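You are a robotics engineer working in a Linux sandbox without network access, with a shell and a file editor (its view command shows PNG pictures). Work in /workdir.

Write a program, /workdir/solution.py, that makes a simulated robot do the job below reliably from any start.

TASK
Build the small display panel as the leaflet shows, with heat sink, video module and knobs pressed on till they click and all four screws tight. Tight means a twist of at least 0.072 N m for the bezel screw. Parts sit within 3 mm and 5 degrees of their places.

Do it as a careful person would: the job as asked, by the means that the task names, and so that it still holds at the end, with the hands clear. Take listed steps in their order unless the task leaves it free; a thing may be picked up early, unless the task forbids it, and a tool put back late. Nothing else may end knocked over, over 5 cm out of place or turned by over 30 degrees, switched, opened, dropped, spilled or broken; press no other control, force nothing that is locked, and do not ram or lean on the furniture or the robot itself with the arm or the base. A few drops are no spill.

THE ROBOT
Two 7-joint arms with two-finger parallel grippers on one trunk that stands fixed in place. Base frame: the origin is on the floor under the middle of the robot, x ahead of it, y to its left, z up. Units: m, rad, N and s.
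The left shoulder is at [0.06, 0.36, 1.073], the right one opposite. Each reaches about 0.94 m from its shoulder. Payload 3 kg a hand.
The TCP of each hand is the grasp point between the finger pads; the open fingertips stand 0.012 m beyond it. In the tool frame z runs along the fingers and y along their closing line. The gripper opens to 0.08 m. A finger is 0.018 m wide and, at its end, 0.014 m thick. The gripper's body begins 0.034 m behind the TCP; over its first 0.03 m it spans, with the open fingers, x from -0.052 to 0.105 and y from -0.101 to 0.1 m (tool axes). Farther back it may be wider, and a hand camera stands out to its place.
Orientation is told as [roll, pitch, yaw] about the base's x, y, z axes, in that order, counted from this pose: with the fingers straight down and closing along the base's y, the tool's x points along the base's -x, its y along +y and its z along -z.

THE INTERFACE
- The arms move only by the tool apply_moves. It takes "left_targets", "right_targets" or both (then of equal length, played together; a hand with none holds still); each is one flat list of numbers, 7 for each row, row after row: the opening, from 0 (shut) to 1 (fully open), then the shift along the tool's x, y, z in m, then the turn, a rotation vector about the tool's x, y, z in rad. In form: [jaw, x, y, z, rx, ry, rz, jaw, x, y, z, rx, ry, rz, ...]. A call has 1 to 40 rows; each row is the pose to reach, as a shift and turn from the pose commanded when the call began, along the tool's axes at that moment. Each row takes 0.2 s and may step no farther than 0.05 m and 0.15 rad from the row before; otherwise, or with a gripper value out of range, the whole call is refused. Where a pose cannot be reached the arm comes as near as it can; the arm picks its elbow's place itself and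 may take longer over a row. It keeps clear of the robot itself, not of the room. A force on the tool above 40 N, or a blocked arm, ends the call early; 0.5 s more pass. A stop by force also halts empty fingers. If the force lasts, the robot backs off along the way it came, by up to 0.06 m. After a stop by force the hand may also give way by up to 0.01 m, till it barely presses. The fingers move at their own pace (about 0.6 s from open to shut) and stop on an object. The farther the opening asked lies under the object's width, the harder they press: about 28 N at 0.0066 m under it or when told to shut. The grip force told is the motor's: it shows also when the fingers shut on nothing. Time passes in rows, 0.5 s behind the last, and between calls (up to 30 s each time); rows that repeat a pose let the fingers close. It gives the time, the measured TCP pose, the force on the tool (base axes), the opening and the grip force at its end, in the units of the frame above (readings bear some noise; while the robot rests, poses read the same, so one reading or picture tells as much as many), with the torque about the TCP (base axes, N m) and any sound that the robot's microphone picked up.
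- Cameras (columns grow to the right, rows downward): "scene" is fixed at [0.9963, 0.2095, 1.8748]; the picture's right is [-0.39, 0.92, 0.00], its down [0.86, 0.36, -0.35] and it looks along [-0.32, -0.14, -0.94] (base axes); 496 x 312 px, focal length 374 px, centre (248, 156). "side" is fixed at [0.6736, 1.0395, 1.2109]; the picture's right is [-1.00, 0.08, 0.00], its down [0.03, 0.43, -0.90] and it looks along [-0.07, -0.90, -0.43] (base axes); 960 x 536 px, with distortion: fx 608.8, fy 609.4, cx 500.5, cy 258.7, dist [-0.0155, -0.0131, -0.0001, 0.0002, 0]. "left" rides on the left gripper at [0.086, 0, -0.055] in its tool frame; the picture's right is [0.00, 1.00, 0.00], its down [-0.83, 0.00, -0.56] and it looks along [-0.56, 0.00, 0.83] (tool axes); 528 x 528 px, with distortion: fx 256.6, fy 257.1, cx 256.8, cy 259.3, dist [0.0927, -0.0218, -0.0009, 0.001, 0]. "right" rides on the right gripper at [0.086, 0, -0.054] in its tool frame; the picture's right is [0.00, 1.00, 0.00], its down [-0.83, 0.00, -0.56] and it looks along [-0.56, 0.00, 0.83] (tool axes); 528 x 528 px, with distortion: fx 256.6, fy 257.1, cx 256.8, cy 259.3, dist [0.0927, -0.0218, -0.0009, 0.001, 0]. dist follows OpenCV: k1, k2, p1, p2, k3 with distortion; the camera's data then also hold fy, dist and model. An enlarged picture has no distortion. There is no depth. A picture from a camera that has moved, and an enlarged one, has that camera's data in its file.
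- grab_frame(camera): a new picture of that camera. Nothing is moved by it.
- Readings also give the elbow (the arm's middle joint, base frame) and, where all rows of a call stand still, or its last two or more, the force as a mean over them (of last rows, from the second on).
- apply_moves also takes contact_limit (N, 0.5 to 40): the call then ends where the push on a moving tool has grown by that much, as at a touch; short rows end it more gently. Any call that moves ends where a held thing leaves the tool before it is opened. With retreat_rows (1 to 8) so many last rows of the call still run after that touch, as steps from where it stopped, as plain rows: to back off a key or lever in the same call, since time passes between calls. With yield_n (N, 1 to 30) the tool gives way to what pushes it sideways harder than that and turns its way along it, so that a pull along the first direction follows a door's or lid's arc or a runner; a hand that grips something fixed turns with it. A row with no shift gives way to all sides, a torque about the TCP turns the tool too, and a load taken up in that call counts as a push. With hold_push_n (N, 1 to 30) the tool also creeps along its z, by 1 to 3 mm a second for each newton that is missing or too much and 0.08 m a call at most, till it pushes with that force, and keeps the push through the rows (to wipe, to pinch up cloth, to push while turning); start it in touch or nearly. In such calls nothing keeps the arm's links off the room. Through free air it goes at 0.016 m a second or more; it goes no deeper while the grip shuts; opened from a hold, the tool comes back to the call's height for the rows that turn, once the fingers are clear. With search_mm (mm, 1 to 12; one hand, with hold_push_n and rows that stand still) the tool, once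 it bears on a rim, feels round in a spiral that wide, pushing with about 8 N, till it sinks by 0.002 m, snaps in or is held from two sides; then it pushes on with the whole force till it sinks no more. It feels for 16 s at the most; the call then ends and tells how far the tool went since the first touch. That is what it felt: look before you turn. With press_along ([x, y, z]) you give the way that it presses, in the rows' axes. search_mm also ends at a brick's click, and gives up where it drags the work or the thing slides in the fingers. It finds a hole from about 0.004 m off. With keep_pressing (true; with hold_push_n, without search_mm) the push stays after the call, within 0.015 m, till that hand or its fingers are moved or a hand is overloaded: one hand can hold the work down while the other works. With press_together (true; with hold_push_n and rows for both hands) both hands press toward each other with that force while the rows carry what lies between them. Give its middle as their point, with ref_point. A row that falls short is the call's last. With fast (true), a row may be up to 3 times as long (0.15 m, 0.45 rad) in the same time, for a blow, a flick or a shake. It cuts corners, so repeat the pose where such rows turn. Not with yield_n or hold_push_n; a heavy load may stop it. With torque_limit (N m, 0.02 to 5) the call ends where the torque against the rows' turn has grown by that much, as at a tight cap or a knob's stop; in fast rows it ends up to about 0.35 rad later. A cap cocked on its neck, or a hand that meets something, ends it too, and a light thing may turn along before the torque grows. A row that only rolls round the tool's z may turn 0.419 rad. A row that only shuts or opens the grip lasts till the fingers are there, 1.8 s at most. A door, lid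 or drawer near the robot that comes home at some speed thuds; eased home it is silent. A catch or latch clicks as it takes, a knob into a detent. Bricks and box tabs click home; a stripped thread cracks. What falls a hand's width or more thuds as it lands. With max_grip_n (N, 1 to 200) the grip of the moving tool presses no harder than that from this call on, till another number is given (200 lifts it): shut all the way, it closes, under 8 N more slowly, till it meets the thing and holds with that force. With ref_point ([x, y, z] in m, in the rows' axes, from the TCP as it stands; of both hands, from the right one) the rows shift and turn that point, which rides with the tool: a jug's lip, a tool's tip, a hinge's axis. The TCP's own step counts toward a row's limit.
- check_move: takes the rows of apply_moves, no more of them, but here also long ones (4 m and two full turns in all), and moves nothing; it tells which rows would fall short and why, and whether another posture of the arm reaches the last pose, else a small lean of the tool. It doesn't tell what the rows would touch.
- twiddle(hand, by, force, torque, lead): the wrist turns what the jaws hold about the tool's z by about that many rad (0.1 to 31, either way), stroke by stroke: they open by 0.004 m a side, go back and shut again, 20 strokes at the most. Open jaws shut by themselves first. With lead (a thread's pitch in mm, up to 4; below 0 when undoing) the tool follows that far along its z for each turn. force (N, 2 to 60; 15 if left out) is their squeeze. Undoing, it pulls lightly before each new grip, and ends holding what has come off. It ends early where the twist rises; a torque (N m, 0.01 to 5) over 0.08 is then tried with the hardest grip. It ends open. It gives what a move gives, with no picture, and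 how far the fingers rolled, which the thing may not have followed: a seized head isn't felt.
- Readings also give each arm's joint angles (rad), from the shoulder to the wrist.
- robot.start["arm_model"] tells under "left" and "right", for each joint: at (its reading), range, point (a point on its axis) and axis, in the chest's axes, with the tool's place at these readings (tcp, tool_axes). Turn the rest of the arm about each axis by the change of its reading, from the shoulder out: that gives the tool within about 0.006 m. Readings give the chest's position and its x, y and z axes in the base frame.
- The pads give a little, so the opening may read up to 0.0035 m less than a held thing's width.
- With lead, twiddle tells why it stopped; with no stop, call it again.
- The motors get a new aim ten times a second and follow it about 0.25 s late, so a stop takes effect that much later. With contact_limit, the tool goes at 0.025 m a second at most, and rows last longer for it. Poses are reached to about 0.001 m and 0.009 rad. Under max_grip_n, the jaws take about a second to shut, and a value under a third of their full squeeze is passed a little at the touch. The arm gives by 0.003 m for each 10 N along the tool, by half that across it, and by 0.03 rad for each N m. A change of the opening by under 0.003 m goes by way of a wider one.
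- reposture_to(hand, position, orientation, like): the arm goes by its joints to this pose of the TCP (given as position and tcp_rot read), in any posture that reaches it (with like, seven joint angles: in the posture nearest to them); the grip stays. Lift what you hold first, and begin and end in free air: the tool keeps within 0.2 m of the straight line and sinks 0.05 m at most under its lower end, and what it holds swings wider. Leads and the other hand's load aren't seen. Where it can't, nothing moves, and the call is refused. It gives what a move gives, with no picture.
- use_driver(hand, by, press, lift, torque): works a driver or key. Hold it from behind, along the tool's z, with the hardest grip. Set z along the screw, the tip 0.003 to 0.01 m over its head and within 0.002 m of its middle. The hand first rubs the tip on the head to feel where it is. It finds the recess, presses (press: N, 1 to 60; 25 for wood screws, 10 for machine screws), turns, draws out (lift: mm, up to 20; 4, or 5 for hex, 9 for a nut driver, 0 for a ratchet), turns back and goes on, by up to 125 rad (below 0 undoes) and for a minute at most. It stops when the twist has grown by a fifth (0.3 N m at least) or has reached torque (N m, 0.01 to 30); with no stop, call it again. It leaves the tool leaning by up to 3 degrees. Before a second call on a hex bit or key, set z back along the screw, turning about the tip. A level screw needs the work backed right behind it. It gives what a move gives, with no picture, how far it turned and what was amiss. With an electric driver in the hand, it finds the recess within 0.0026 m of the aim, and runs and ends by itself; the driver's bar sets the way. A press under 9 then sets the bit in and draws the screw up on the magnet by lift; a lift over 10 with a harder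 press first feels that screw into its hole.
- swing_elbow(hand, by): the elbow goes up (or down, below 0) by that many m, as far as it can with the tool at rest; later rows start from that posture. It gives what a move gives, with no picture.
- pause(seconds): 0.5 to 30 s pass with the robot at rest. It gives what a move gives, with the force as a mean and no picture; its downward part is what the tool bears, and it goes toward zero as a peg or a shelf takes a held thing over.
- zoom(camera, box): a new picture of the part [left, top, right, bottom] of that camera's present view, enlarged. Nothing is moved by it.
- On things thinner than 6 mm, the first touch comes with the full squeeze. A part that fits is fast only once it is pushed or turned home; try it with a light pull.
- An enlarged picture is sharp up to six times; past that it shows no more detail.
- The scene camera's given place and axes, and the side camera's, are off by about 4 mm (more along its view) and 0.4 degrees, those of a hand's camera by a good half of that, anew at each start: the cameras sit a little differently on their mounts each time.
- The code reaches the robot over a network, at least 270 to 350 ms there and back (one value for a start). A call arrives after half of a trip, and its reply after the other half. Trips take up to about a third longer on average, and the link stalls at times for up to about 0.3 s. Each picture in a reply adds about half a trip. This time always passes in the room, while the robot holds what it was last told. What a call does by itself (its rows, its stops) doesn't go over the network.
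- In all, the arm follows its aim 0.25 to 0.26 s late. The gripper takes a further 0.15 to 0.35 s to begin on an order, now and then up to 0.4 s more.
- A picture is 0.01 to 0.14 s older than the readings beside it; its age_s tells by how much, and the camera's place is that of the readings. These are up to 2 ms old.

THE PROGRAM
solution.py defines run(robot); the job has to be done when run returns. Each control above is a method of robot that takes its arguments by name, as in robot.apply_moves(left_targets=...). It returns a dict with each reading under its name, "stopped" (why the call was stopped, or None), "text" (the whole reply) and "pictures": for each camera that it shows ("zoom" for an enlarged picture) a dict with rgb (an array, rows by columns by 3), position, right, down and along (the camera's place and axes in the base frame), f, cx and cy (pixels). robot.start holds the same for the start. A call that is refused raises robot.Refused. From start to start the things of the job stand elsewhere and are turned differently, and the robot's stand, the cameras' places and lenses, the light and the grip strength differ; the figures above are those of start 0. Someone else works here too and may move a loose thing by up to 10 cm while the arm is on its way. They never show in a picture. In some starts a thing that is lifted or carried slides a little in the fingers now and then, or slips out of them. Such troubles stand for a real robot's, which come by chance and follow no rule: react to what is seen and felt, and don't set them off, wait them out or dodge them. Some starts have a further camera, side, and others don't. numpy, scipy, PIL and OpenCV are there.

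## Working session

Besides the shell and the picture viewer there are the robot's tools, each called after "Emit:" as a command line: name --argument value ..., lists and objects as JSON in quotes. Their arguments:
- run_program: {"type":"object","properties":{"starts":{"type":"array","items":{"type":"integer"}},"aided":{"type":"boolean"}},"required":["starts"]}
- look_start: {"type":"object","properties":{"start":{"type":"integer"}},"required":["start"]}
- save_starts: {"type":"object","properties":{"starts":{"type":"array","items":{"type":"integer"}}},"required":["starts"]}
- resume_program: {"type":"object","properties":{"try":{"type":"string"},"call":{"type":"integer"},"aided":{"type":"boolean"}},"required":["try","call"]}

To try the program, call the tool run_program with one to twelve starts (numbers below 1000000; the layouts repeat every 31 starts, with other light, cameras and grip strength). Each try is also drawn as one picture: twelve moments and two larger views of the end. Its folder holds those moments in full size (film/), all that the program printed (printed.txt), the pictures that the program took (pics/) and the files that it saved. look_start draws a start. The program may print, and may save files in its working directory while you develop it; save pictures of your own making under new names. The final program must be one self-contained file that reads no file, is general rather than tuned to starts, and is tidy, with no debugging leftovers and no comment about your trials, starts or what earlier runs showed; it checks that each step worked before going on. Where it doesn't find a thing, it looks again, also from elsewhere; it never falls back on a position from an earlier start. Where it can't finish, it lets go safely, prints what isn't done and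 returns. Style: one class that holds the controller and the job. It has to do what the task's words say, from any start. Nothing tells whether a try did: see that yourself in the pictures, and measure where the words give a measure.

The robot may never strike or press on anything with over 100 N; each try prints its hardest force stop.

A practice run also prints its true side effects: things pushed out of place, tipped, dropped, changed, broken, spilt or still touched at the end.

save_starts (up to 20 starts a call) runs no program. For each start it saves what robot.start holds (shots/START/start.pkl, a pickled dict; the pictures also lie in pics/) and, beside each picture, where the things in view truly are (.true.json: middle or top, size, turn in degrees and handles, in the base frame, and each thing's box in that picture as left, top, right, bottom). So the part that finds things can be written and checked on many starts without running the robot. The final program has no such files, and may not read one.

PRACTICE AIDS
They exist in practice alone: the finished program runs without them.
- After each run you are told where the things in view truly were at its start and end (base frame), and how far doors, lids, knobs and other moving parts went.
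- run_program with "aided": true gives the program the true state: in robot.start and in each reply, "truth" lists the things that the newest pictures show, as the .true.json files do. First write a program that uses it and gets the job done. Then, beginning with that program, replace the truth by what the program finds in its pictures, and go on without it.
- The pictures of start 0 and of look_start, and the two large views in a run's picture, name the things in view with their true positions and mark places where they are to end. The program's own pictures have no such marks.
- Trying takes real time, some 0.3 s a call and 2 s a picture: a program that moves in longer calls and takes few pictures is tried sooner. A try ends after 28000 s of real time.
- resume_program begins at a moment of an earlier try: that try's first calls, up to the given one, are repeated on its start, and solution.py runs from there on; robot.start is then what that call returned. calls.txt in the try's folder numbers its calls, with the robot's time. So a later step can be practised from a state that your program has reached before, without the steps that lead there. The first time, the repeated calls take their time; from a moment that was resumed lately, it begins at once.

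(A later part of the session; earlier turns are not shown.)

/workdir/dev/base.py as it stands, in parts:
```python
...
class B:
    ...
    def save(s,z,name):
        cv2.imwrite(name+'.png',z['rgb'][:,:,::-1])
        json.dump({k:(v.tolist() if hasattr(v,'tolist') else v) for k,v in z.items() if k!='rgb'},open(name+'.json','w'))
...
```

Emit:
run_program --starts '[176,177,178,179,180]'

```text
start 176: the program ran to its end; ended at 1166 s after 606 calls; force stops 0; side effects: none; picture: runs/047_start176/film.png
truly, at the start (base frame, m): main board middle [0.567, 0.28, 0.758], turned -95.0 degrees; round speaker middle [0.578, -0.294, 0.758], turned -127.0 degrees; display module middle [0.647, 0.273, 0.758], turned -95.0 degrees; panel bezel middle [0.782, 0.237, 0.762], turned -85.0 degrees; heat sink middle [0.517, -0.453, 0.754], turned -17.0 degrees; video module middle [0.571, -0.552, 0.747], turned 8.0 degrees; bezel screw middle [0.498, -0.151, 0.748], turned 145.0 degrees; bezel screw middle [0.614, -0.232, 0.748], turned -81.0 degrees; bezel screw middle [0.588, -0.199, 0.748], turned -116.0 degrees; bezel screw middle [0.774, -0.236, 0.748], turned -80.0 degrees; control knob middle [0.627, -0.582, 0.749], turned -107.0 degrees; control knob middle [0.656, -0.405, 0.76], turned 70.0 degrees; display rest middle [0.607, 0.277, 0.746], turned -95.0 degrees; panel housing middle [0.695, -0.06, 0.784], turned -90.0 degrees; small parts board middle [0.605, -0.39, 0.745], turned -90.0 degrees; bezel rest middle [0.782, 0.237, 0.749], turned -85.0 degrees
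truly, at the end (base frame, m): main board middle [0.696, -0.038, 0.768], turned -90.0 degrees; round speaker middle [0.695, -0.111, 0.765], turned -100.0 degrees; display module middle [0.695, -0.06, 0.789], turned -90.0 degrees; panel bezel middle [0.696, -0.06, 0.797], turned -90.0 degrees; heat sink middle [0.696, -0.02, 0.774], turned 90.0 degrees; video module middle [0.696, -0.061, 0.772], turned 90.0 degrees; bezel screw middle [0.654, 0.049, 0.797], turned 72.0 degrees; bezel screw middle [0.653, -0.169, 0.797], turned 172.0 degrees; bezel screw middle [0.738, 0.049, 0.797], turned -174.0 degrees; bezel screw middle [0.737, -0.169, 0.797], turned -177.0 degrees; control knob middle [0.696, 0.038, 0.811], turned -47.0 degrees; control knob middle [0.695, -0.158, 0.811], turned 77.0 degrees; small parts board middle [0.605, -0.39, 0.745], turned -90.0 degrees; cross screwdriver middle [0.771, -0.422, 0.755], turned -75.0 degrees; electric cross screwdriver middle [0.896, -0.349, 0.899], turned -127.0 degrees; way bar (green end pushed in: it drives in; red: o middle [0.892, -0.347, 0.848], slid to 0.005 (shut -0.005, open 0.005)
truly, parts that move: way bar (green end pushed in: it drives in; red: o slides from -5 (shut) to 5 (open) mm: 5 at the start, 5 to 5 on the way, 5 at the end; electric cross screwdriver shaft turns from 0 (shut) to 360 (open) degrees: 0 at the start, -8302.1 to 0 on the way, -8302 at the end
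Setback: the sink has moved
Setback: the sink is not where it was
The panel is built.

start 177: the program ran to its end; ended at 1128 s after 591 calls; force stops 0; side effects: none; picture: runs/047_start177/film.png
truly, at the start (base frame, m): main board middle [0.516, 0.334, 0.758], turned -86.0 degrees; round speaker middle [0.627, -0.309, 0.758], turned 117.0 degrees; display module middle [0.596, 0.339, 0.758], turned -86.0 degrees; panel bezel middle [0.736, 0.359, 0.762], turned -93.0 degrees; heat sink middle [0.795, -0.117, 0.746], turned -77.0 degrees; video module middle [0.554, -0.205, 0.75], turned 170.0 degrees; bezel screw middle [0.46, -0.087, 0.748], turned -45.0 degrees; bezel screw middle [0.8, -0.205, 0.748], turned -165.0 degrees; bezel screw middle [0.532, -0.134, 0.748], turned -79.0 degrees; bezel screw middle [0.632, -0.507, 0.748], turned 41.0 degrees; control knob middle [0.506, -0.344, 0.76], turned -36.0 degrees; control knob middle [0.547, -0.516, 0.749], turned -160.0 degrees; electric cross screwdriver middle [0.776, -0.326, 0.899], turned -65.0 degrees; small parts board middle [0.561, -0.331, 0.745], turned -90.0 degrees; display rest middle [0.556, 0.337, 0.746], turned -86.0 degrees; way bar (green end pushed in: it drives in; red: o middle [0.772, -0.328, 0.848], slid to 0.005 (shut -0.005, open 0.005)
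truly, at the end (base frame, m): main board middle [0.645, 0.012, 0.768], turned -90.0 degrees; round speaker middle [0.645, -0.06, 0.765], turned 151.0 degrees; display module middle [0.645, -0.01, 0.789], turned -90.0 degrees; panel bezel middle [0.645, -0.01, 0.797], turned -90.0 degrees; heat sink middle [0.645, 0.03, 0.774], turned 0.0 degrees; video module middle [0.645, -0.011, 0.772], turned 90.0 degrees; bezel screw middle [0.688, 0.1, 0.797], turned -141.0 degrees; bezel screw middle [0.603, -0.118, 0.797], turned -165.0 degrees; bezel screw middle [0.687, -0.118, 0.797], turned -151.0 degrees; bezel screw middle [0.604, 0.1, 0.797], turned 30.0 degrees; control knob middle [0.645, -0.107, 0.811], turned -7.0 degrees; control knob middle [0.645, 0.089, 0.811], turned -110.0 degrees; electric cross screwdriver middle [0.776, -0.326, 0.899], turned -63.0 degrees; way bar (green end pushed in: it drives in; red: o middle [0.771, -0.329, 0.849], slid to 0.005 (shut -0.005, open 0.005); display rest middle [0.556, 0.337, 0.746], turned -86.0 degrees; small parts board middle [0.562, -0.331, 0.745], turned -90.0 degrees
truly, parts that move: way bar (green end pushed in: it drives in; red: o slides from -5 (shut) to 5 (open) mm: 5 at the start, 5 to 5 on the way, 5 at the end; electric cross screwdriver shaft turns from 0 (shut) to 360 (open) degrees: 0 at the start, -7928.7 to 0 on the way, -7928.7 at the end
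The panel is built.

start 178: the program ran to its end; ended at 1267 s after 658 calls; force stops 0; side effects: none; picture: runs/047_start178/film.png
truly, at the start (base frame, m): main board middle [0.554, 0.387, 0.758], turned -81.0 degrees; round speaker middle [0.517, -0.152, 0.755], turned -80.0 degrees; display module middle [0.633, 0.399, 0.758], turned -81.0 degrees; panel bezel middle [0.811, 0.429, 0.762], turned -88.0 degrees; heat sink middle [0.541, 0.017, 0.746], turned 159.0 degrees; video module middle [0.653, -0.24, 0.753], turned -90.0 degrees; bezel screw middle [0.514, -0.068, 0.748], turned 60.0 degrees; bezel screw middle [0.601, -0.384, 0.748], turned 15.0 degrees; bezel screw middle [0.507, -0.416, 0.748], turned 28.0 degrees; bezel screw middle [0.495, -0.205, 0.748], turned -73.0 degrees; control knob middle [0.584, -0.063, 0.749], turned 125.0 degrees; control knob middle [0.68, -0.446, 0.749], turned -45.0 degrees; electric cross screwdriver middle [0.874, -0.225, 0.899], turned -57.0 degrees; way bar (green end pushed in: it drives in; red: o middle [0.87, -0.228, 0.848], slid to 0.005 (shut -0.005, open 0.005); small parts board middle [0.605, -0.24, 0.745], turned -90.0 degrees; cross screwdriver middle [0.749, -0.254, 0.755], turned -81.0 degrees
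truly, at the end (base frame, m): main board middle [0.695, 0.112, 0.768], turned -90.0 degrees; round speaker middle [0.695, 0.039, 0.765], turned 3.0 degrees; display module middle [0.695, 0.089, 0.789], turned -90.0 degrees; panel bezel middle [0.695, 0.089, 0.797], turned -90.0 degrees; heat sink middle [0.695, 0.13, 0.774], turned 90.0 degrees; video module middle [0.695, 0.089, 0.772], turned -90.0 degrees; bezel screw middle [0.737, -0.019, 0.797], turned -33.0 degrees; bezel screw middle [0.653, -0.019, 0.797], turned -2.0 degrees; bezel screw middle [0.653, 0.199, 0.797], turned -20.0 degrees; bezel screw middle [0.737, 0.199, 0.797], turned -120.0 degrees; control knob middle [0.695, -0.008, 0.811], turned 124.0 degrees; control knob middle [0.695, 0.188, 0.811], turned -17.0 degrees; display rest middle [0.593, 0.393, 0.746], turned -81.0 degrees; bezel rest middle [0.811, 0.429, 0.749], turned -88.0 degrees; small parts board middle [0.605, -0.24, 0.745], turned -90.0 degrees
truly, parts that move: way bar (green end pushed in: it drives in; red: o slides from -5 (shut) to 5 (open) mm: 5 at the start, 5 to 5 on the way, 5 at the end; electric cross screwdriver shaft turns from 0 (shut) to 360 (open) degrees: 0 at the start, -11980.4 to 0 on the way, -11980.4 at the end
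The panel is built.

start 179: the program ran to its end; ended at 1144 s after 597 calls; force stops 0; side effects: none; picture: runs/047_start179/film.png
truly, at the start (base frame, m): main board middle [0.557, 0.358, 0.758], turned -99.0 degrees; round speaker middle [0.52, -0.113, 0.747], turned 105.0 degrees; display module middle [0.636, 0.346, 0.758], turned -99.0 degrees; panel bezel middle [0.828, 0.406, 0.762], turned -70.0 degrees; heat sink middle [0.564, 0.015, 0.746], turned 171.0 degrees; video module middle [0.653, -0.29, 0.753], turned -90.0 degrees; bezel screw middle [0.507, -0.384, 0.748], turned -7.0 degrees; bezel screw middle [0.503, -0.336, 0.748], turned -75.0 degrees; bezel screw middle [0.622, -0.125, 0.748], turned -105.0 degrees; bezel screw middle [0.494, -0.262, 0.748], turned 135.0 degrees; control knob middle [0.754, -0.47, 0.749], turned 25.0 degrees; control knob middle [0.613, -0.459, 0.749], turned 69.0 degrees; electric cross screwdriver middle [0.818, -0.277, 0.899], turned -80.0 degrees; display rest middle [0.596, 0.352, 0.746], turned -99.0 degrees; way bar (green end pushed in: it drives in; red: o middle [0.813, -0.278, 0.848], slid to 0.005 (shut -0.005, open 0.005); small parts board middle [0.605, -0.29, 0.745], turned -90.0 degrees
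truly, at the end (base frame, m): main board middle [0.695, 0.062, 0.768], turned -90.0 degrees; round speaker middle [0.695, -0.011, 0.765], turned 99.0 degrees; display module middle [0.695, 0.04, 0.789], turned -90.0 degrees; panel bezel middle [0.695, 0.04, 0.797], turned -90.0 degrees; heat sink middle [0.695, 0.08, 0.774], turned 90.0 degrees; video module middle [0.695, 0.039, 0.772], turned -89.0 degrees; bezel screw middle [0.653, 0.15, 0.797], turned -25.0 degrees; bezel screw middle [0.653, -0.068, 0.797], turned -95.0 degrees; bezel screw middle [0.737, -0.068, 0.797], turned -171.0 degrees; bezel screw middle [0.737, 0.15, 0.797], turned 99.0 degrees; control knob middle [0.695, 0.139, 0.811], turned 42.0 degrees; control knob middle [0.695, -0.057, 0.811], turned 115.0 degrees; display rest middle [0.596, 0.352, 0.746], turned -99.0 degrees; electric cross screwdriver middle [0.814, -0.276, 0.899], turned -79.0 degrees; way bar (green end pushed in: it drives in; red: o middle [0.81, -0.278, 0.848], slid to 0.005 (shut -0.005, open 0.005); small parts board middle [0.605, -0.29, 0.745], turned -90.0 degrees
truly, parts that move: way bar (green end pushed in: it drives in; red: o slides from -5 (shut) to 5 (open) mm: 5 at the start, 5 to 5 on the way, 5 at the end; electric cross screwdriver shaft turns from 0 (shut) to 360 (open) degrees: 0 at the start, -8032.3 to 0 on the way, -8032.3 at the end
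The panel is built.

start 180: the program ran to its end; ended at 1091 s after 591 calls; force stops 0; side effects: none; picture: runs/047_start180/film.png
truly, at the start (base frame, m): main board middle [0.568, 0.287, 0.758], turned -82.0 degrees; round speaker middle [0.577, -0.221, 0.755], turned 44.0 degrees; display module middle [0.647, 0.298, 0.758], turned -82.0 degrees; panel bezel middle [0.816, 0.307, 0.762], turned -89.0 degrees; heat sink middle [0.499, -0.498, 0.746], turned -108.0 degrees; video module middle [0.538, -0.016, 0.747], turned 12.0 degrees; bezel screw middle [0.659, -0.191, 0.748], turned -102.0 degrees; bezel screw middle [0.818, -0.207, 0.748], turned 74.0 degrees; bezel screw middle [0.521, -0.544, 0.748], turned 146.0 degrees; bezel screw middle [0.579, -0.1, 0.748], turned 128.0 degrees; control knob middle [0.637, -0.505, 0.749], turned 41.0 degrees; control knob middle [0.556, -0.357, 0.76], turned -18.0 degrees; electric cross screwdriver middle [0.872, -0.336, 0.899], turned -67.0 degrees; way bar (green end pushed in: it drives in; red: o middle [0.868, -0.338, 0.848], slid to 0.005 (shut -0.005, open 0.005); panel housing middle [0.695, -0.01, 0.784], turned -90.0 degrees; small parts board middle [0.605, -0.34, 0.745], turned -90.0 degrees
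truly, at the end (base frame, m): main board middle [0.695, 0.013, 0.768], turned -91.0 degrees; round speaker middle [0.694, -0.06, 0.765], turned 57.0 degrees; display module middle [0.695, -0.009, 0.789], turned -90.0 degrees; panel bezel middle [0.695, -0.009, 0.797], turned -91.0 degrees; heat sink middle [0.695, 0.031, 0.774], turned -1.0 degrees; video module middle [0.695, -0.01, 0.772], turned 90.0 degrees; bezel screw middle [0.738, 0.099, 0.797], turned 169.0 degrees; bezel screw middle [0.652, -0.118, 0.797], turned -11.0 degrees; bezel screw middle [0.654, 0.1, 0.797], turned 137.0 degrees; bezel screw middle [0.736, -0.119, 0.797], turned 80.0 degrees; control knob middle [0.696, 0.089, 0.811], turned 89.0 degrees; control knob middle [0.694, -0.107, 0.811], turned -1.0 degrees; small parts board middle [0.605, -0.34, 0.745], turned -90.0 degrees; electric cross screwdriver middle [0.875, -0.336, 0.899], turned -68.0 degrees; way bar (green end pushed in: it drives in; red: o middle [0.869, -0.339, 0.849], slid to 0.005 (shut -0.005, open 0.005); display rest middle [0.608, 0.293, 0.746], turned -82.0 degrees
truly, parts that move: way bar (green end pushed in: it drives in; red: o slides from -5 (shut) to 5 (open) mm: 5 at the start, 5 to 5 on the way, 5 at the end; electric cross screwdriver shaft turns from 0 (shut) to 360 (open) degrees: 0 at the start, -7988.6 to 0 on the way, -7988.5 at the end
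Setback: the screw is not where it was
The panel is built.
```

View /workdir/runs/047_start178/film.png

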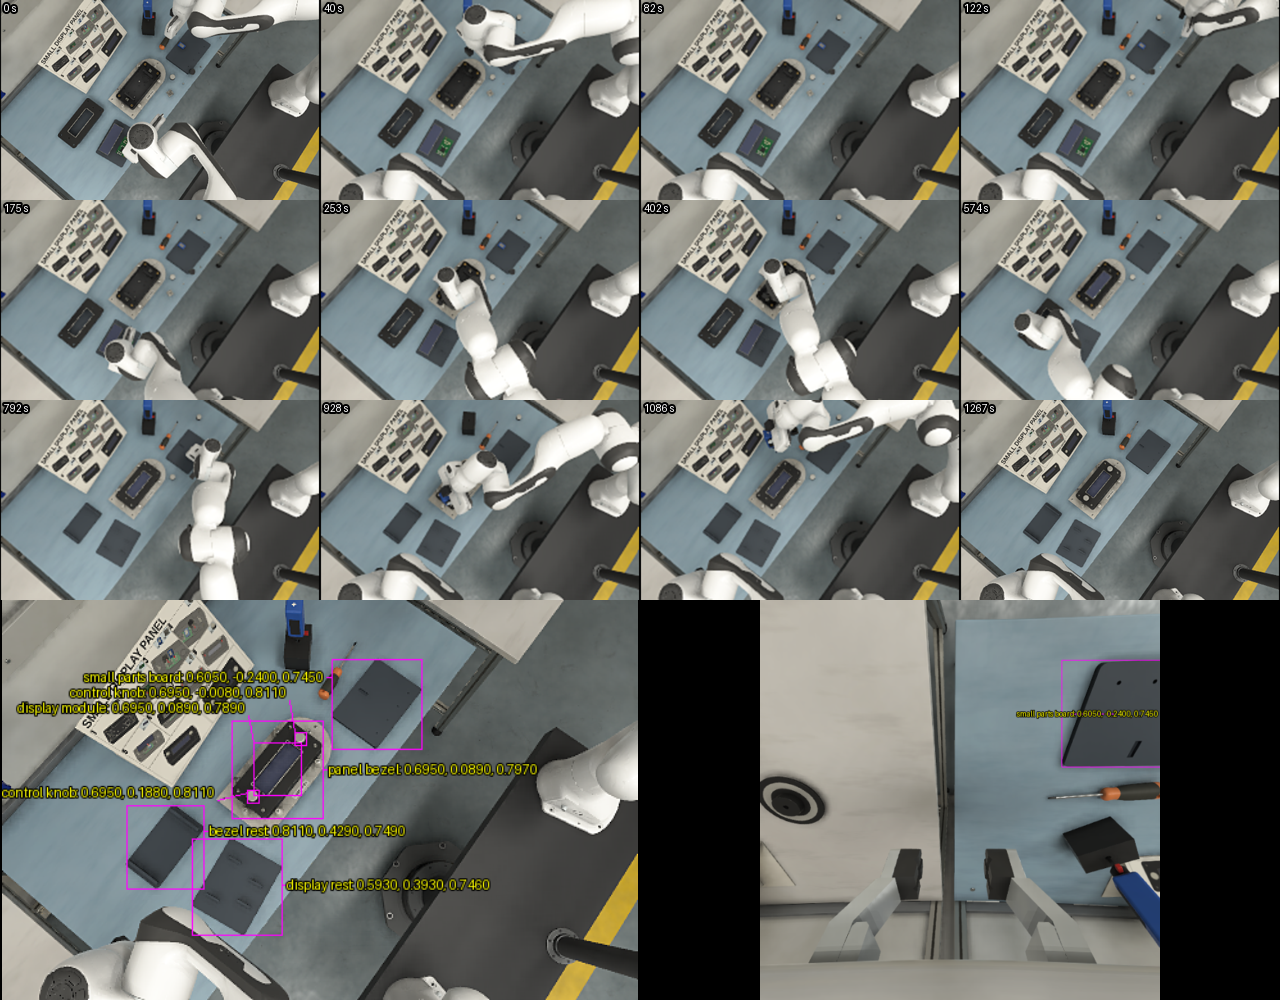

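Emit:
run_program --starts '[181,182,183,184,185]'

```text
start 181: the program ran to its end; ended at 1538 s after 808 calls; force stops 0; side effects: none; picture: runs/048_start181/film.png
truly, at the start (base frame, m): main board middle [0.555, 0.411, 0.758], turned -103.0 degrees; round speaker middle [0.495, -0.239, 0.747], turned -9.0 degrees; display module middle [0.633, 0.393, 0.758], turned -103.0 degrees; panel bezel middle [0.812, 0.375, 0.762], turned -94.0 degrees; heat sink middle [0.572, -0.07, 0.746], turned 125.0 degrees; video module middle [0.493, -0.115, 0.747], turned -164.0 degrees; bezel screw middle [0.559, 0.111, 0.748], turned 176.0 degrees; bezel screw middle [0.586, 0.1, 0.748], turned -75.0 degrees; bezel screw middle [0.499, -0.028, 0.748], turned -61.0 degrees; bezel screw middle [0.503, -0.198, 0.748], turned 30.0 degrees; control knob middle [0.585, -0.359, 0.756], turned -140.0 degrees; control knob middle [0.68, -0.319, 0.76], turned -135.0 degrees; display rest middle [0.594, 0.402, 0.746], turned -103.0 degrees; small parts board middle [0.605, -0.24, 0.745], turned -90.0 degrees; cross screwdriver middle [0.78, -0.22, 0.755], turned -76.0 degrees; panel housing middle [0.695, 0.09, 0.784], turned -90.0 degrees
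truly, at the end (base frame, m): main board middle [0.695, 0.111, 0.768], turned -90.0 degrees; round speaker middle [0.695, 0.038, 0.765], turned 46.0 degrees; display module middle [0.695, 0.09, 0.789], turned -90.0 degrees; panel bezel middle [0.695, 0.09, 0.797], turned -90.0 degrees; heat sink middle [0.695, 0.129, 0.774], turned 180.0 degrees; video module middle [0.695, 0.088, 0.772], turned -90.0 degrees; bezel screw middle [0.737, -0.019, 0.797], turned 51.0 degrees; bezel screw middle [0.737, 0.199, 0.797], turned 153.0 degrees; bezel screw middle [0.653, 0.199, 0.797], turned 29.0 degrees; bezel screw middle [0.653, -0.019, 0.797], turned 13.0 degrees; control knob middle [0.695, 0.188, 0.811], turned -27.0 degrees; control knob middle [0.695, -0.008, 0.811], turned -113.0 degrees; display rest middle [0.594, 0.402, 0.746], turned -103.0 degrees; bezel rest middle [0.812, 0.375, 0.749], turned -94.0 degrees; small parts board middle [0.605, -0.24, 0.745], turned -90.0 degrees
truly, parts that move: way bar (green end pushed in: it drives in; red: o slides from -5 (shut) to 5 (open) mm: 5 at the start, 5 to 5 on the way, 5 at the end; electric cross screwdriver shaft turns from 0 (shut) to 360 (open) degrees: 0 at the start, -8257.9 to 0 on the way, -8257.9 at the end
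Setback: the screw is not where it was
The panel is built.

start 182: the program ran to its end; ended at 2330 s after 827 calls; force stops 1, the hardest at 48 N; side effects: none; picture: runs/048_start182/film.png
truly, at the start (base frame, m): main board middle [0.595, 0.306, 0.758], turned -84.0 degrees; round speaker middle [0.66, -0.482, 0.747], turned -135.0 degrees; display module middle [0.675, 0.314, 0.758], turned -84.0 degrees; panel bezel middle [0.838, 0.368, 0.762], turned -82.0 degrees; heat sink middle [0.632, -0.306, 0.757], turned -5.0 degrees; video module middle [0.605, 0.066, 0.747], turned 77.0 degrees; bezel screw middle [0.651, -0.182, 0.748], turned 167.0 degrees; bezel screw middle [0.576, -0.041, 0.748], turned 88.0 degrees; bezel screw middle [0.671, -0.532, 0.748], turned -135.0 degrees; bezel screw middle [0.872, -0.496, 0.748], turned -74.0 degrees; control knob middle [0.577, -0.144, 0.749], turned -1.0 degrees; control knob middle [0.593, -0.089, 0.749], turned -1.0 degrees; display rest middle [0.635, 0.31, 0.746], turned -84.0 degrees; electric cross screwdriver middle [0.894, -0.324, 0.899], turned -88.0 degrees; panel housing middle [0.745, -0.01, 0.784], turned -90.0 degrees; small parts board middle [0.655, -0.34, 0.745], turned -90.0 degrees
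truly, at the end (base frame, m): main board middle [0.741, 0.01, 0.776], turned -77.0 degrees; round speaker middle [0.66, -0.482, 0.747], turned -135.0 degrees; display module middle [0.675, 0.314, 0.758], turned -84.0 degrees; panel bezel middle [0.838, 0.368, 0.762], turned -82.0 degrees; heat sink middle [0.654, -0.178, 0.751], turned -11.0 degrees; video module middle [0.605, 0.066, 0.747], turned 77.0 degrees; bezel screw middle [0.651, -0.169, 0.744], turned 178.0 degrees; bezel screw middle [0.576, -0.041, 0.748], turned 88.0 degrees; bezel screw middle [0.671, -0.532, 0.748], turned -135.0 degrees; bezel screw middle [0.872, -0.496, 0.748], turned -74.0 degrees; control knob middle [0.577, -0.144, 0.749], turned -1.0 degrees; control knob middle [0.593, -0.089, 0.749], turned -1.0 degrees; small parts board middle [0.655, -0.34, 0.745], turned -90.0 degrees; display rest middle [0.635, 0.31, 0.746], turned -84.0 degrees; electric cross screwdriver middle [0.894, -0.324, 0.899], turned -88.0 degrees; way bar (green end pushed in: it drives in; red: o middle [0.89, -0.324, 0.848], slid to 0.005 (shut -0.005, open 0.005)
truly, parts that move: way bar (green end pushed in: it drives in; red: o slides from -5 (shut) to 5 (open) mm: 5 at the start, 5 to 5 on the way, 5 at the end; electric cross screwdriver shaft turns from 0 (shut) to 360 (open) degrees: 0 at the start, 0 to 0 on the way, 0 at the end
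Setback: the sink slipped out of the fingers
Setback: the sink is not where it was
Setback: the fingers missed the sink
Setback: the fingers met something at the sink
Setback: the sink is not where it was
Setback: the sink slipped out of the fingers
Setback: the sink is not where it was
Not done: fit sink 1, fit video 1, fit speaker 1, fit display 1, fit bezel 1, fit screw 1, fit screw 2, fit screw 3, fit screw 4, tighten screw 1, tighten screw 2, tighten screw 3, tighten screw 4, put the driver back, fit knob 1, fit knob 2

start 183: the program ran to its end; ended at 1169 s after 574 calls; force stops 0; side effects: none; picture: runs/048_start183/film.png
truly, at the start (base frame, m): main board middle [0.49, 0.447, 0.758], turned -89.0 degrees; round speaker middle [0.536, -0.071, 0.747], turned 167.0 degrees; display module middle [0.57, 0.448, 0.758], turned -89.0 degrees; panel bezel middle [0.746, 0.382, 0.762], turned -91.0 degrees; heat sink middle [0.495, 0.028, 0.746], turned -147.0 degrees; video module middle [0.615, -0.116, 0.748], turned 72.0 degrees; bezel screw middle [0.552, 0.032, 0.748], turned 23.0 degrees; bezel screw middle [0.547, -0.408, 0.748], turned -135.0 degrees; bezel screw middle [0.458, -0.241, 0.748], turned 114.0 degrees; bezel screw middle [0.617, -0.41, 0.748], turned 61.0 degrees; control knob middle [0.451, -0.345, 0.749], turned -8.0 degrees; control knob middle [0.505, -0.251, 0.76], turned -90.0 degrees; electric cross screwdriver middle [0.806, -0.205, 0.899], turned -109.0 degrees; way bar (green end pushed in: it drives in; red: o middle [0.802, -0.203, 0.848], slid to 0.005 (shut -0.005, open 0.005); small parts board middle [0.555, -0.24, 0.745], turned -90.0 degrees; cross screwdriver middle [0.703, -0.229, 0.755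], turned -83.0 degrees
truly, at the end (base frame, m): main board middle [0.646, 0.113, 0.768], turned -90.0 degrees; round speaker middle [0.645, 0.04, 0.765], turned 166.0 degrees; display module middle [0.646, 0.091, 0.789], turned -90.0 degrees; panel bezel middle [0.646, 0.091, 0.797], turned -90.0 degrees; heat sink middle [0.646, 0.131, 0.774], turned -90.0 degrees; video module middle [0.646, 0.09, 0.772], turned 90.0 degrees; bezel screw middle [0.687, 0.199, 0.797], turned -108.0 degrees; bezel screw middle [0.603, -0.019, 0.797], turned -175.0 degrees; bezel screw middle [0.687, -0.019, 0.797], turned 110.0 degrees; bezel screw middle [0.603, 0.199, 0.797], turned 28.0 degrees; control knob middle [0.645, 0.188, 0.811], turned 15.0 degrees; control knob middle [0.645, -0.008, 0.811], turned -84.0 degrees; display rest middle [0.53, 0.447, 0.746], turned -89.0 degrees; bezel rest middle [0.746, 0.382, 0.749], turned -91.0 degrees; electric cross screwdriver middle [0.808, -0.204, 0.899], turned -109.0 degrees; small parts board middle [0.555, -0.24, 0.745], turned -90.0 degrees
truly, parts that move: way bar (green end pushed in: it drives in; red: o slides from -5 (shut) to 5 (open) mm: 5 at the start, 5 to 5 on the way, 5 at the end; electric cross screwdriver shaft turns from 0 (shut) to 360 (open) degrees: 0 at the start, -8381.6 to 0 on the way, -8381.6 at the end
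The panel is built.

start 184: the program ran to its end; ended at 1729 s after 898 calls; force stops 0; side effects: none; picture: runs/048_start184/film.png
truly, at the start (base frame, m): main board middle [0.6, 0.435, 0.758], turned -84.0 degrees; round speaker middle [0.713, -0.179, 0.758], turned 133.0 degrees; display module middle [0.679, 0.444, 0.758], turned -84.0 degrees; panel bezel middle [0.833, 0.469, 0.762], turned -103.0 degrees; heat sink middle [0.832, -0.082, 0.746], turned 163.0 degrees; video module middle [0.537, -0.274, 0.747], turned 178.0 degrees; bezel screw middle [0.554, -0.323, 0.748], turned 128.0 degrees; bezel screw middle [0.78, -0.384, 0.748], turned -64.0 degrees; bezel screw middle [0.562, -0.371, 0.748], turned 147.0 degrees; bezel screw middle [0.612, -0.099, 0.748], turned -116.0 degrees; control knob middle [0.603, 0.061, 0.749], turned -51.0 degrees; control knob middle [0.554, -0.423, 0.749], turned 114.0 degrees; display rest middle [0.64, 0.44, 0.746], turned -84.0 degrees; small parts board middle [0.655, -0.24, 0.745], turned -90.0 degrees; electric cross screwdriver middle [0.927, -0.192, 0.899], turned -90.0 degrees; way bar (green end pushed in: it drives in; red: o middle [0.923, -0.192, 0.848], slid to 0.005 (shut -0.005, open 0.005)
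truly, at the end (base frame, m): main board middle [0.745, 0.113, 0.768], turned -90.0 degrees; round speaker middle [0.745, 0.04, 0.765], turned 154.0 degrees; display module middle [0.745, 0.091, 0.789], turned -90.0 degrees; panel bezel middle [0.745, 0.091, 0.797], turned -91.0 degrees; heat sink middle [0.746, 0.131, 0.774], turned 0.0 degrees; video module middle [0.745, 0.09, 0.772], turned 89.0 degrees; bezel screw middle [0.787, -0.019, 0.797], turned 105.0 degrees; bezel screw middle [0.703, -0.018, 0.797], turned -98.0 degrees; bezel screw middle [0.704, 0.2, 0.797], turned 70.0 degrees; bezel screw middle [0.788, 0.199, 0.797], turned 169.0 degrees; control knob middle [0.745, 0.189, 0.811], turned -83.0 degrees; control knob middle [0.745, -0.007, 0.811], turned 154.0 degrees; display rest middle [0.64, 0.44, 0.746], turned -84.0 degrees; bezel rest middle [0.833, 0.469, 0.749], turned -103.0 degrees; small parts board middle [0.655, -0.24, 0.745], turned -90.0 degrees
truly, parts that move: way bar (green end pushed in: it drives in; red: o slides from -5 (shut) to 5 (open) mm: 5 at the start, 5 to 5 on the way, 5 at the end; electric cross screwdriver shaft turns from 0 (shut) to 360 (open) degrees: 0 at the start, -7946.5 to 0 on the way, -7946.5 at the end
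Setback: the screw is not where it was
Setback: the screw has moved
Setback: the screw is not where it was
The panel is built.

start 185: the program ran to its end; ended at 1272 s after 628 calls; force stops 0; side effects: none; picture: runs/048_start185/film.png
truly, at the start (base frame, m): main board middle [0.512, 0.437, 0.758], turned -82.0 degrees; round speaker middle [0.599, -0.148, 0.758], turned 38.0 degrees; display module middle [0.591, 0.448, 0.758], turned -82.0 degrees; panel bezel middle [0.739, 0.453, 0.762], turned -93.0 degrees; heat sink middle [0.507, -0.015, 0.746], turned -80.0 degrees; video module middle [0.666, -0.395, 0.747], turned 144.0 degrees; bezel screw middle [0.807, -0.002, 0.748], turned -174.0 degrees; bezel screw middle [0.709, -0.068, 0.748], turned -154.0 degrees; bezel screw middle [0.472, -0.338, 0.748], turned -164.0 degrees; bezel screw middle [0.475, 0.067, 0.748], turned -88.0 degrees; control knob middle [0.532, -0.203, 0.76], turned -115.0 degrees; control knob middle [0.62, -0.093, 0.76], turned 94.0 degrees; display rest middle [0.551, 0.443, 0.746], turned -82.0 degrees; panel housing middle [0.645, 0.14, 0.784], turned -90.0 degrees; bezel rest middle [0.739, 0.453, 0.749], turned -93.0 degrees; small parts board middle [0.561, -0.179, 0.745], turned -93.0 degrees
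truly, at the end (base frame, m): main board middle [0.646, 0.162, 0.768], turned -90.0 degrees; round speaker middle [0.646, 0.089, 0.765], turned 44.0 degrees; display module middle [0.646, 0.14, 0.789], turned -90.0 degrees; panel bezel middle [0.646, 0.14, 0.797], turned -90.0 degrees; heat sink middle [0.646, 0.18, 0.774], turned 0.0 degrees; video module middle [0.646, 0.139, 0.772], turned -90.0 degrees; bezel screw middle [0.603, 0.031, 0.797], turned 162.0 degrees; bezel screw middle [0.687, 0.031, 0.797], turned 111.0 degrees; bezel screw middle [0.603, 0.249, 0.797], turned 132.0 degrees; bezel screw middle [0.687, 0.249, 0.797], turned -139.0 degrees; control knob middle [0.645, 0.238, 0.811], turned -83.0 degrees; control knob middle [0.645, 0.042, 0.811], turned 97.0 degrees; display rest middle [0.551, 0.443, 0.746], turned -82.0 degrees; bezel rest middle [0.739, 0.453, 0.749], turned -93.0 degrees; balancer cover middle [0.725, -0.86, 0.753], turned -90.0 degrees
truly, parts that move: way bar (green end pushed in: it drives in; red: o slides from -5 (shut) to 5 (open) mm: 5 at the start, 5 to 5 on the way, 5 at the end; electric cross screwdriver shaft turns from 0 (shut) to 360 (open) degrees: 0 at the start, -8002.1 to 0 on the way, -8002.1 at the end
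Setback: the knob is not where it was
The panel is built.
```

```bash
cd /workdir; cmp solution.py runs/048_start185/solution.py && echo same; grep -i -n "stop\|force" runs/048_start182/calls.txt | cut -c1-160 | head; python3 -c "
from PIL import Image
o=Image.new('RGB',(1280,1600))
for i,r in enumerate(['047_start176','048_start181','048_start184','048_start185']): o.paste(Image.open(f'runs/{r}/film.png').crop((0,600,1280,1000)),(0,400*i))
o.save('/tmp/ends.png')"
```

```text
same
```

View /workdir/runs/048_start182/film.png

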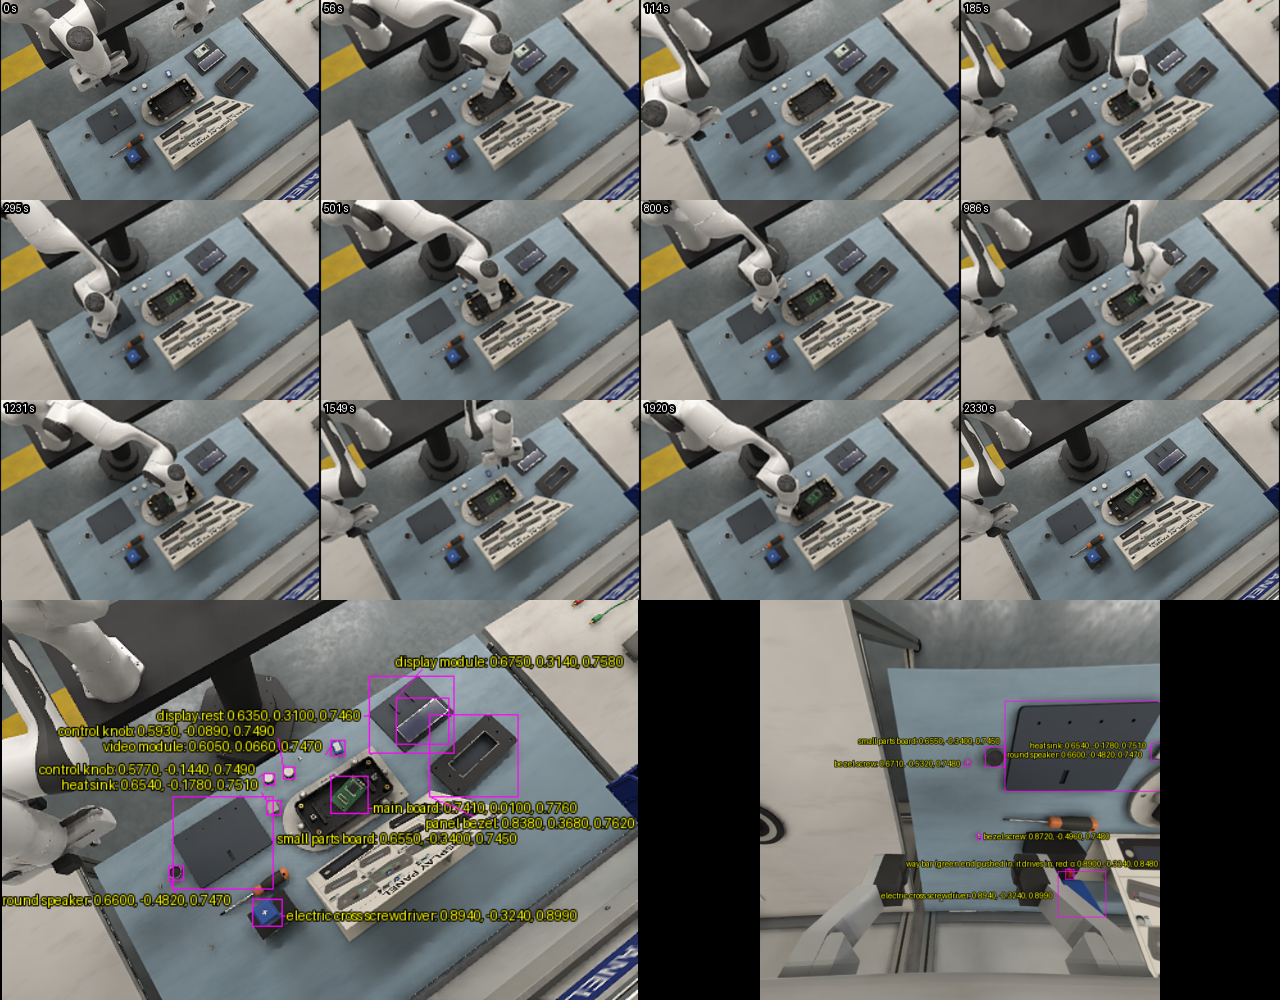

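View /tmp/ends.png

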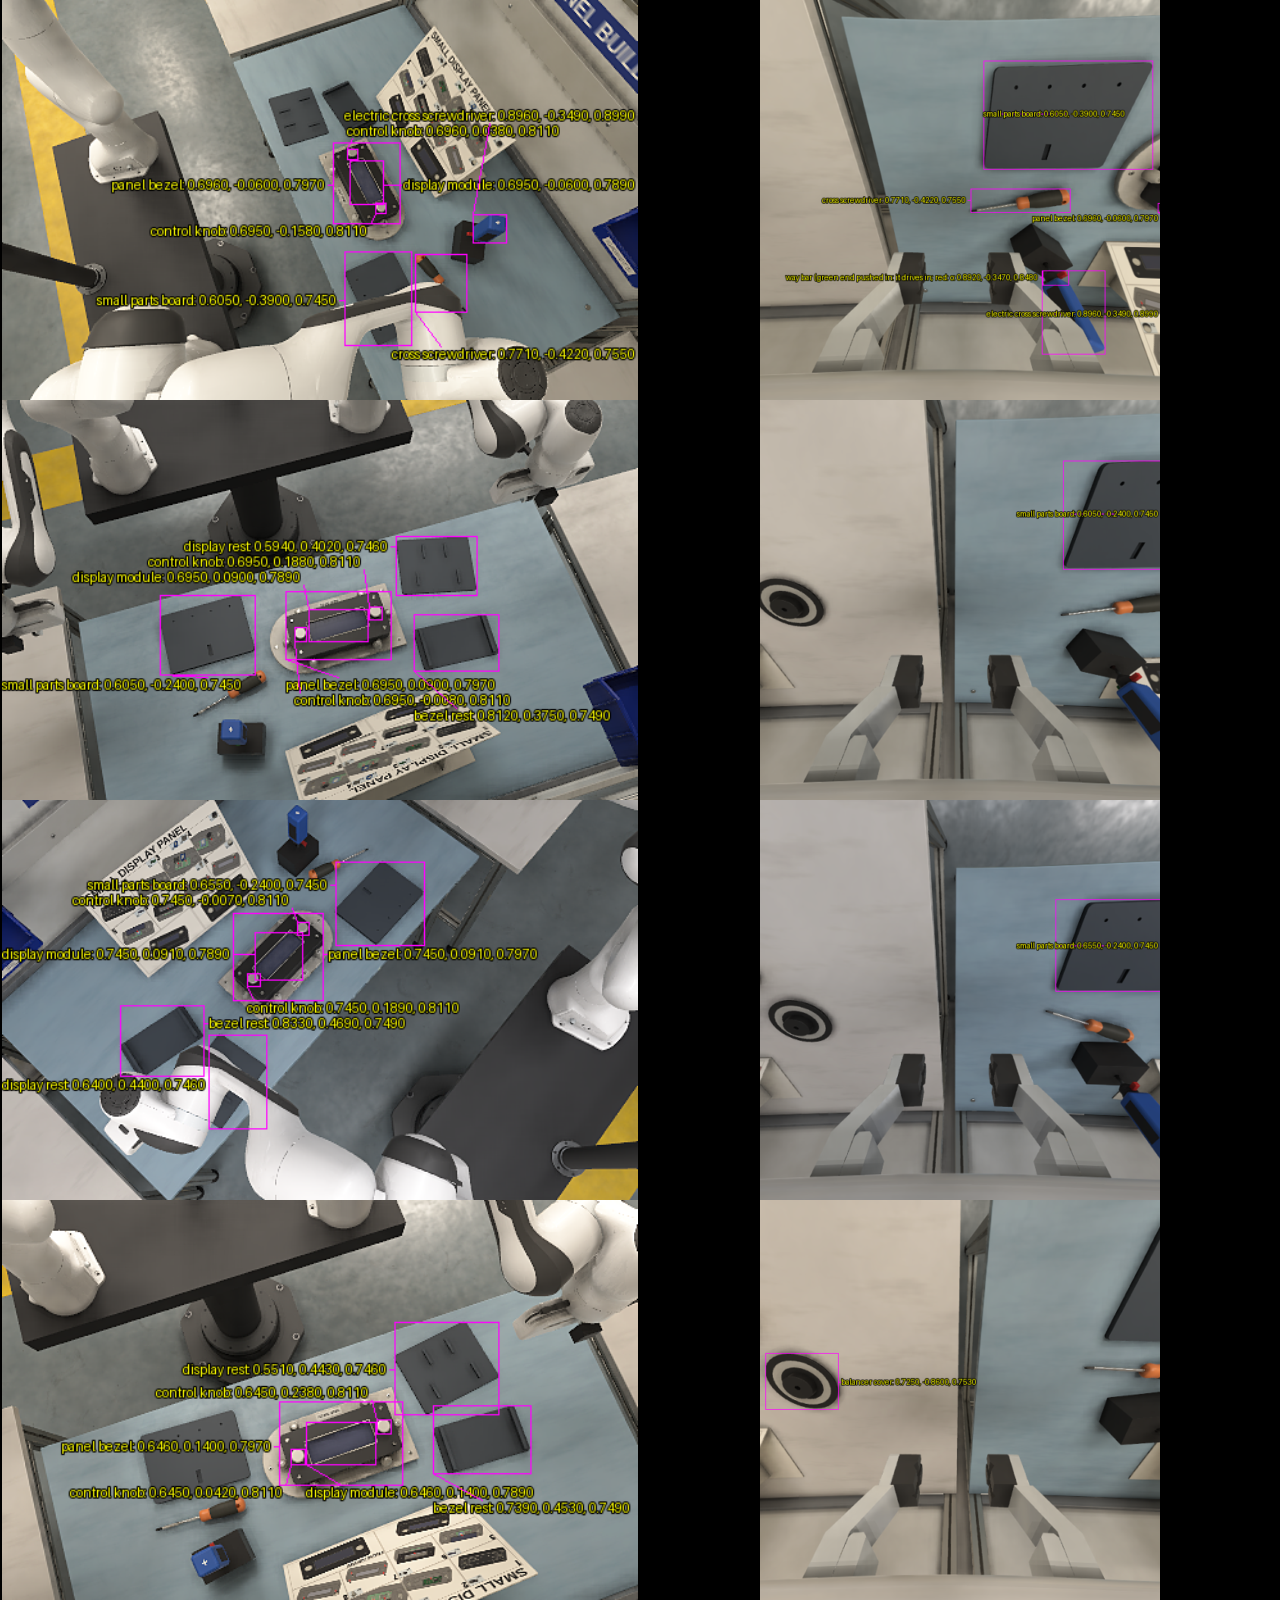

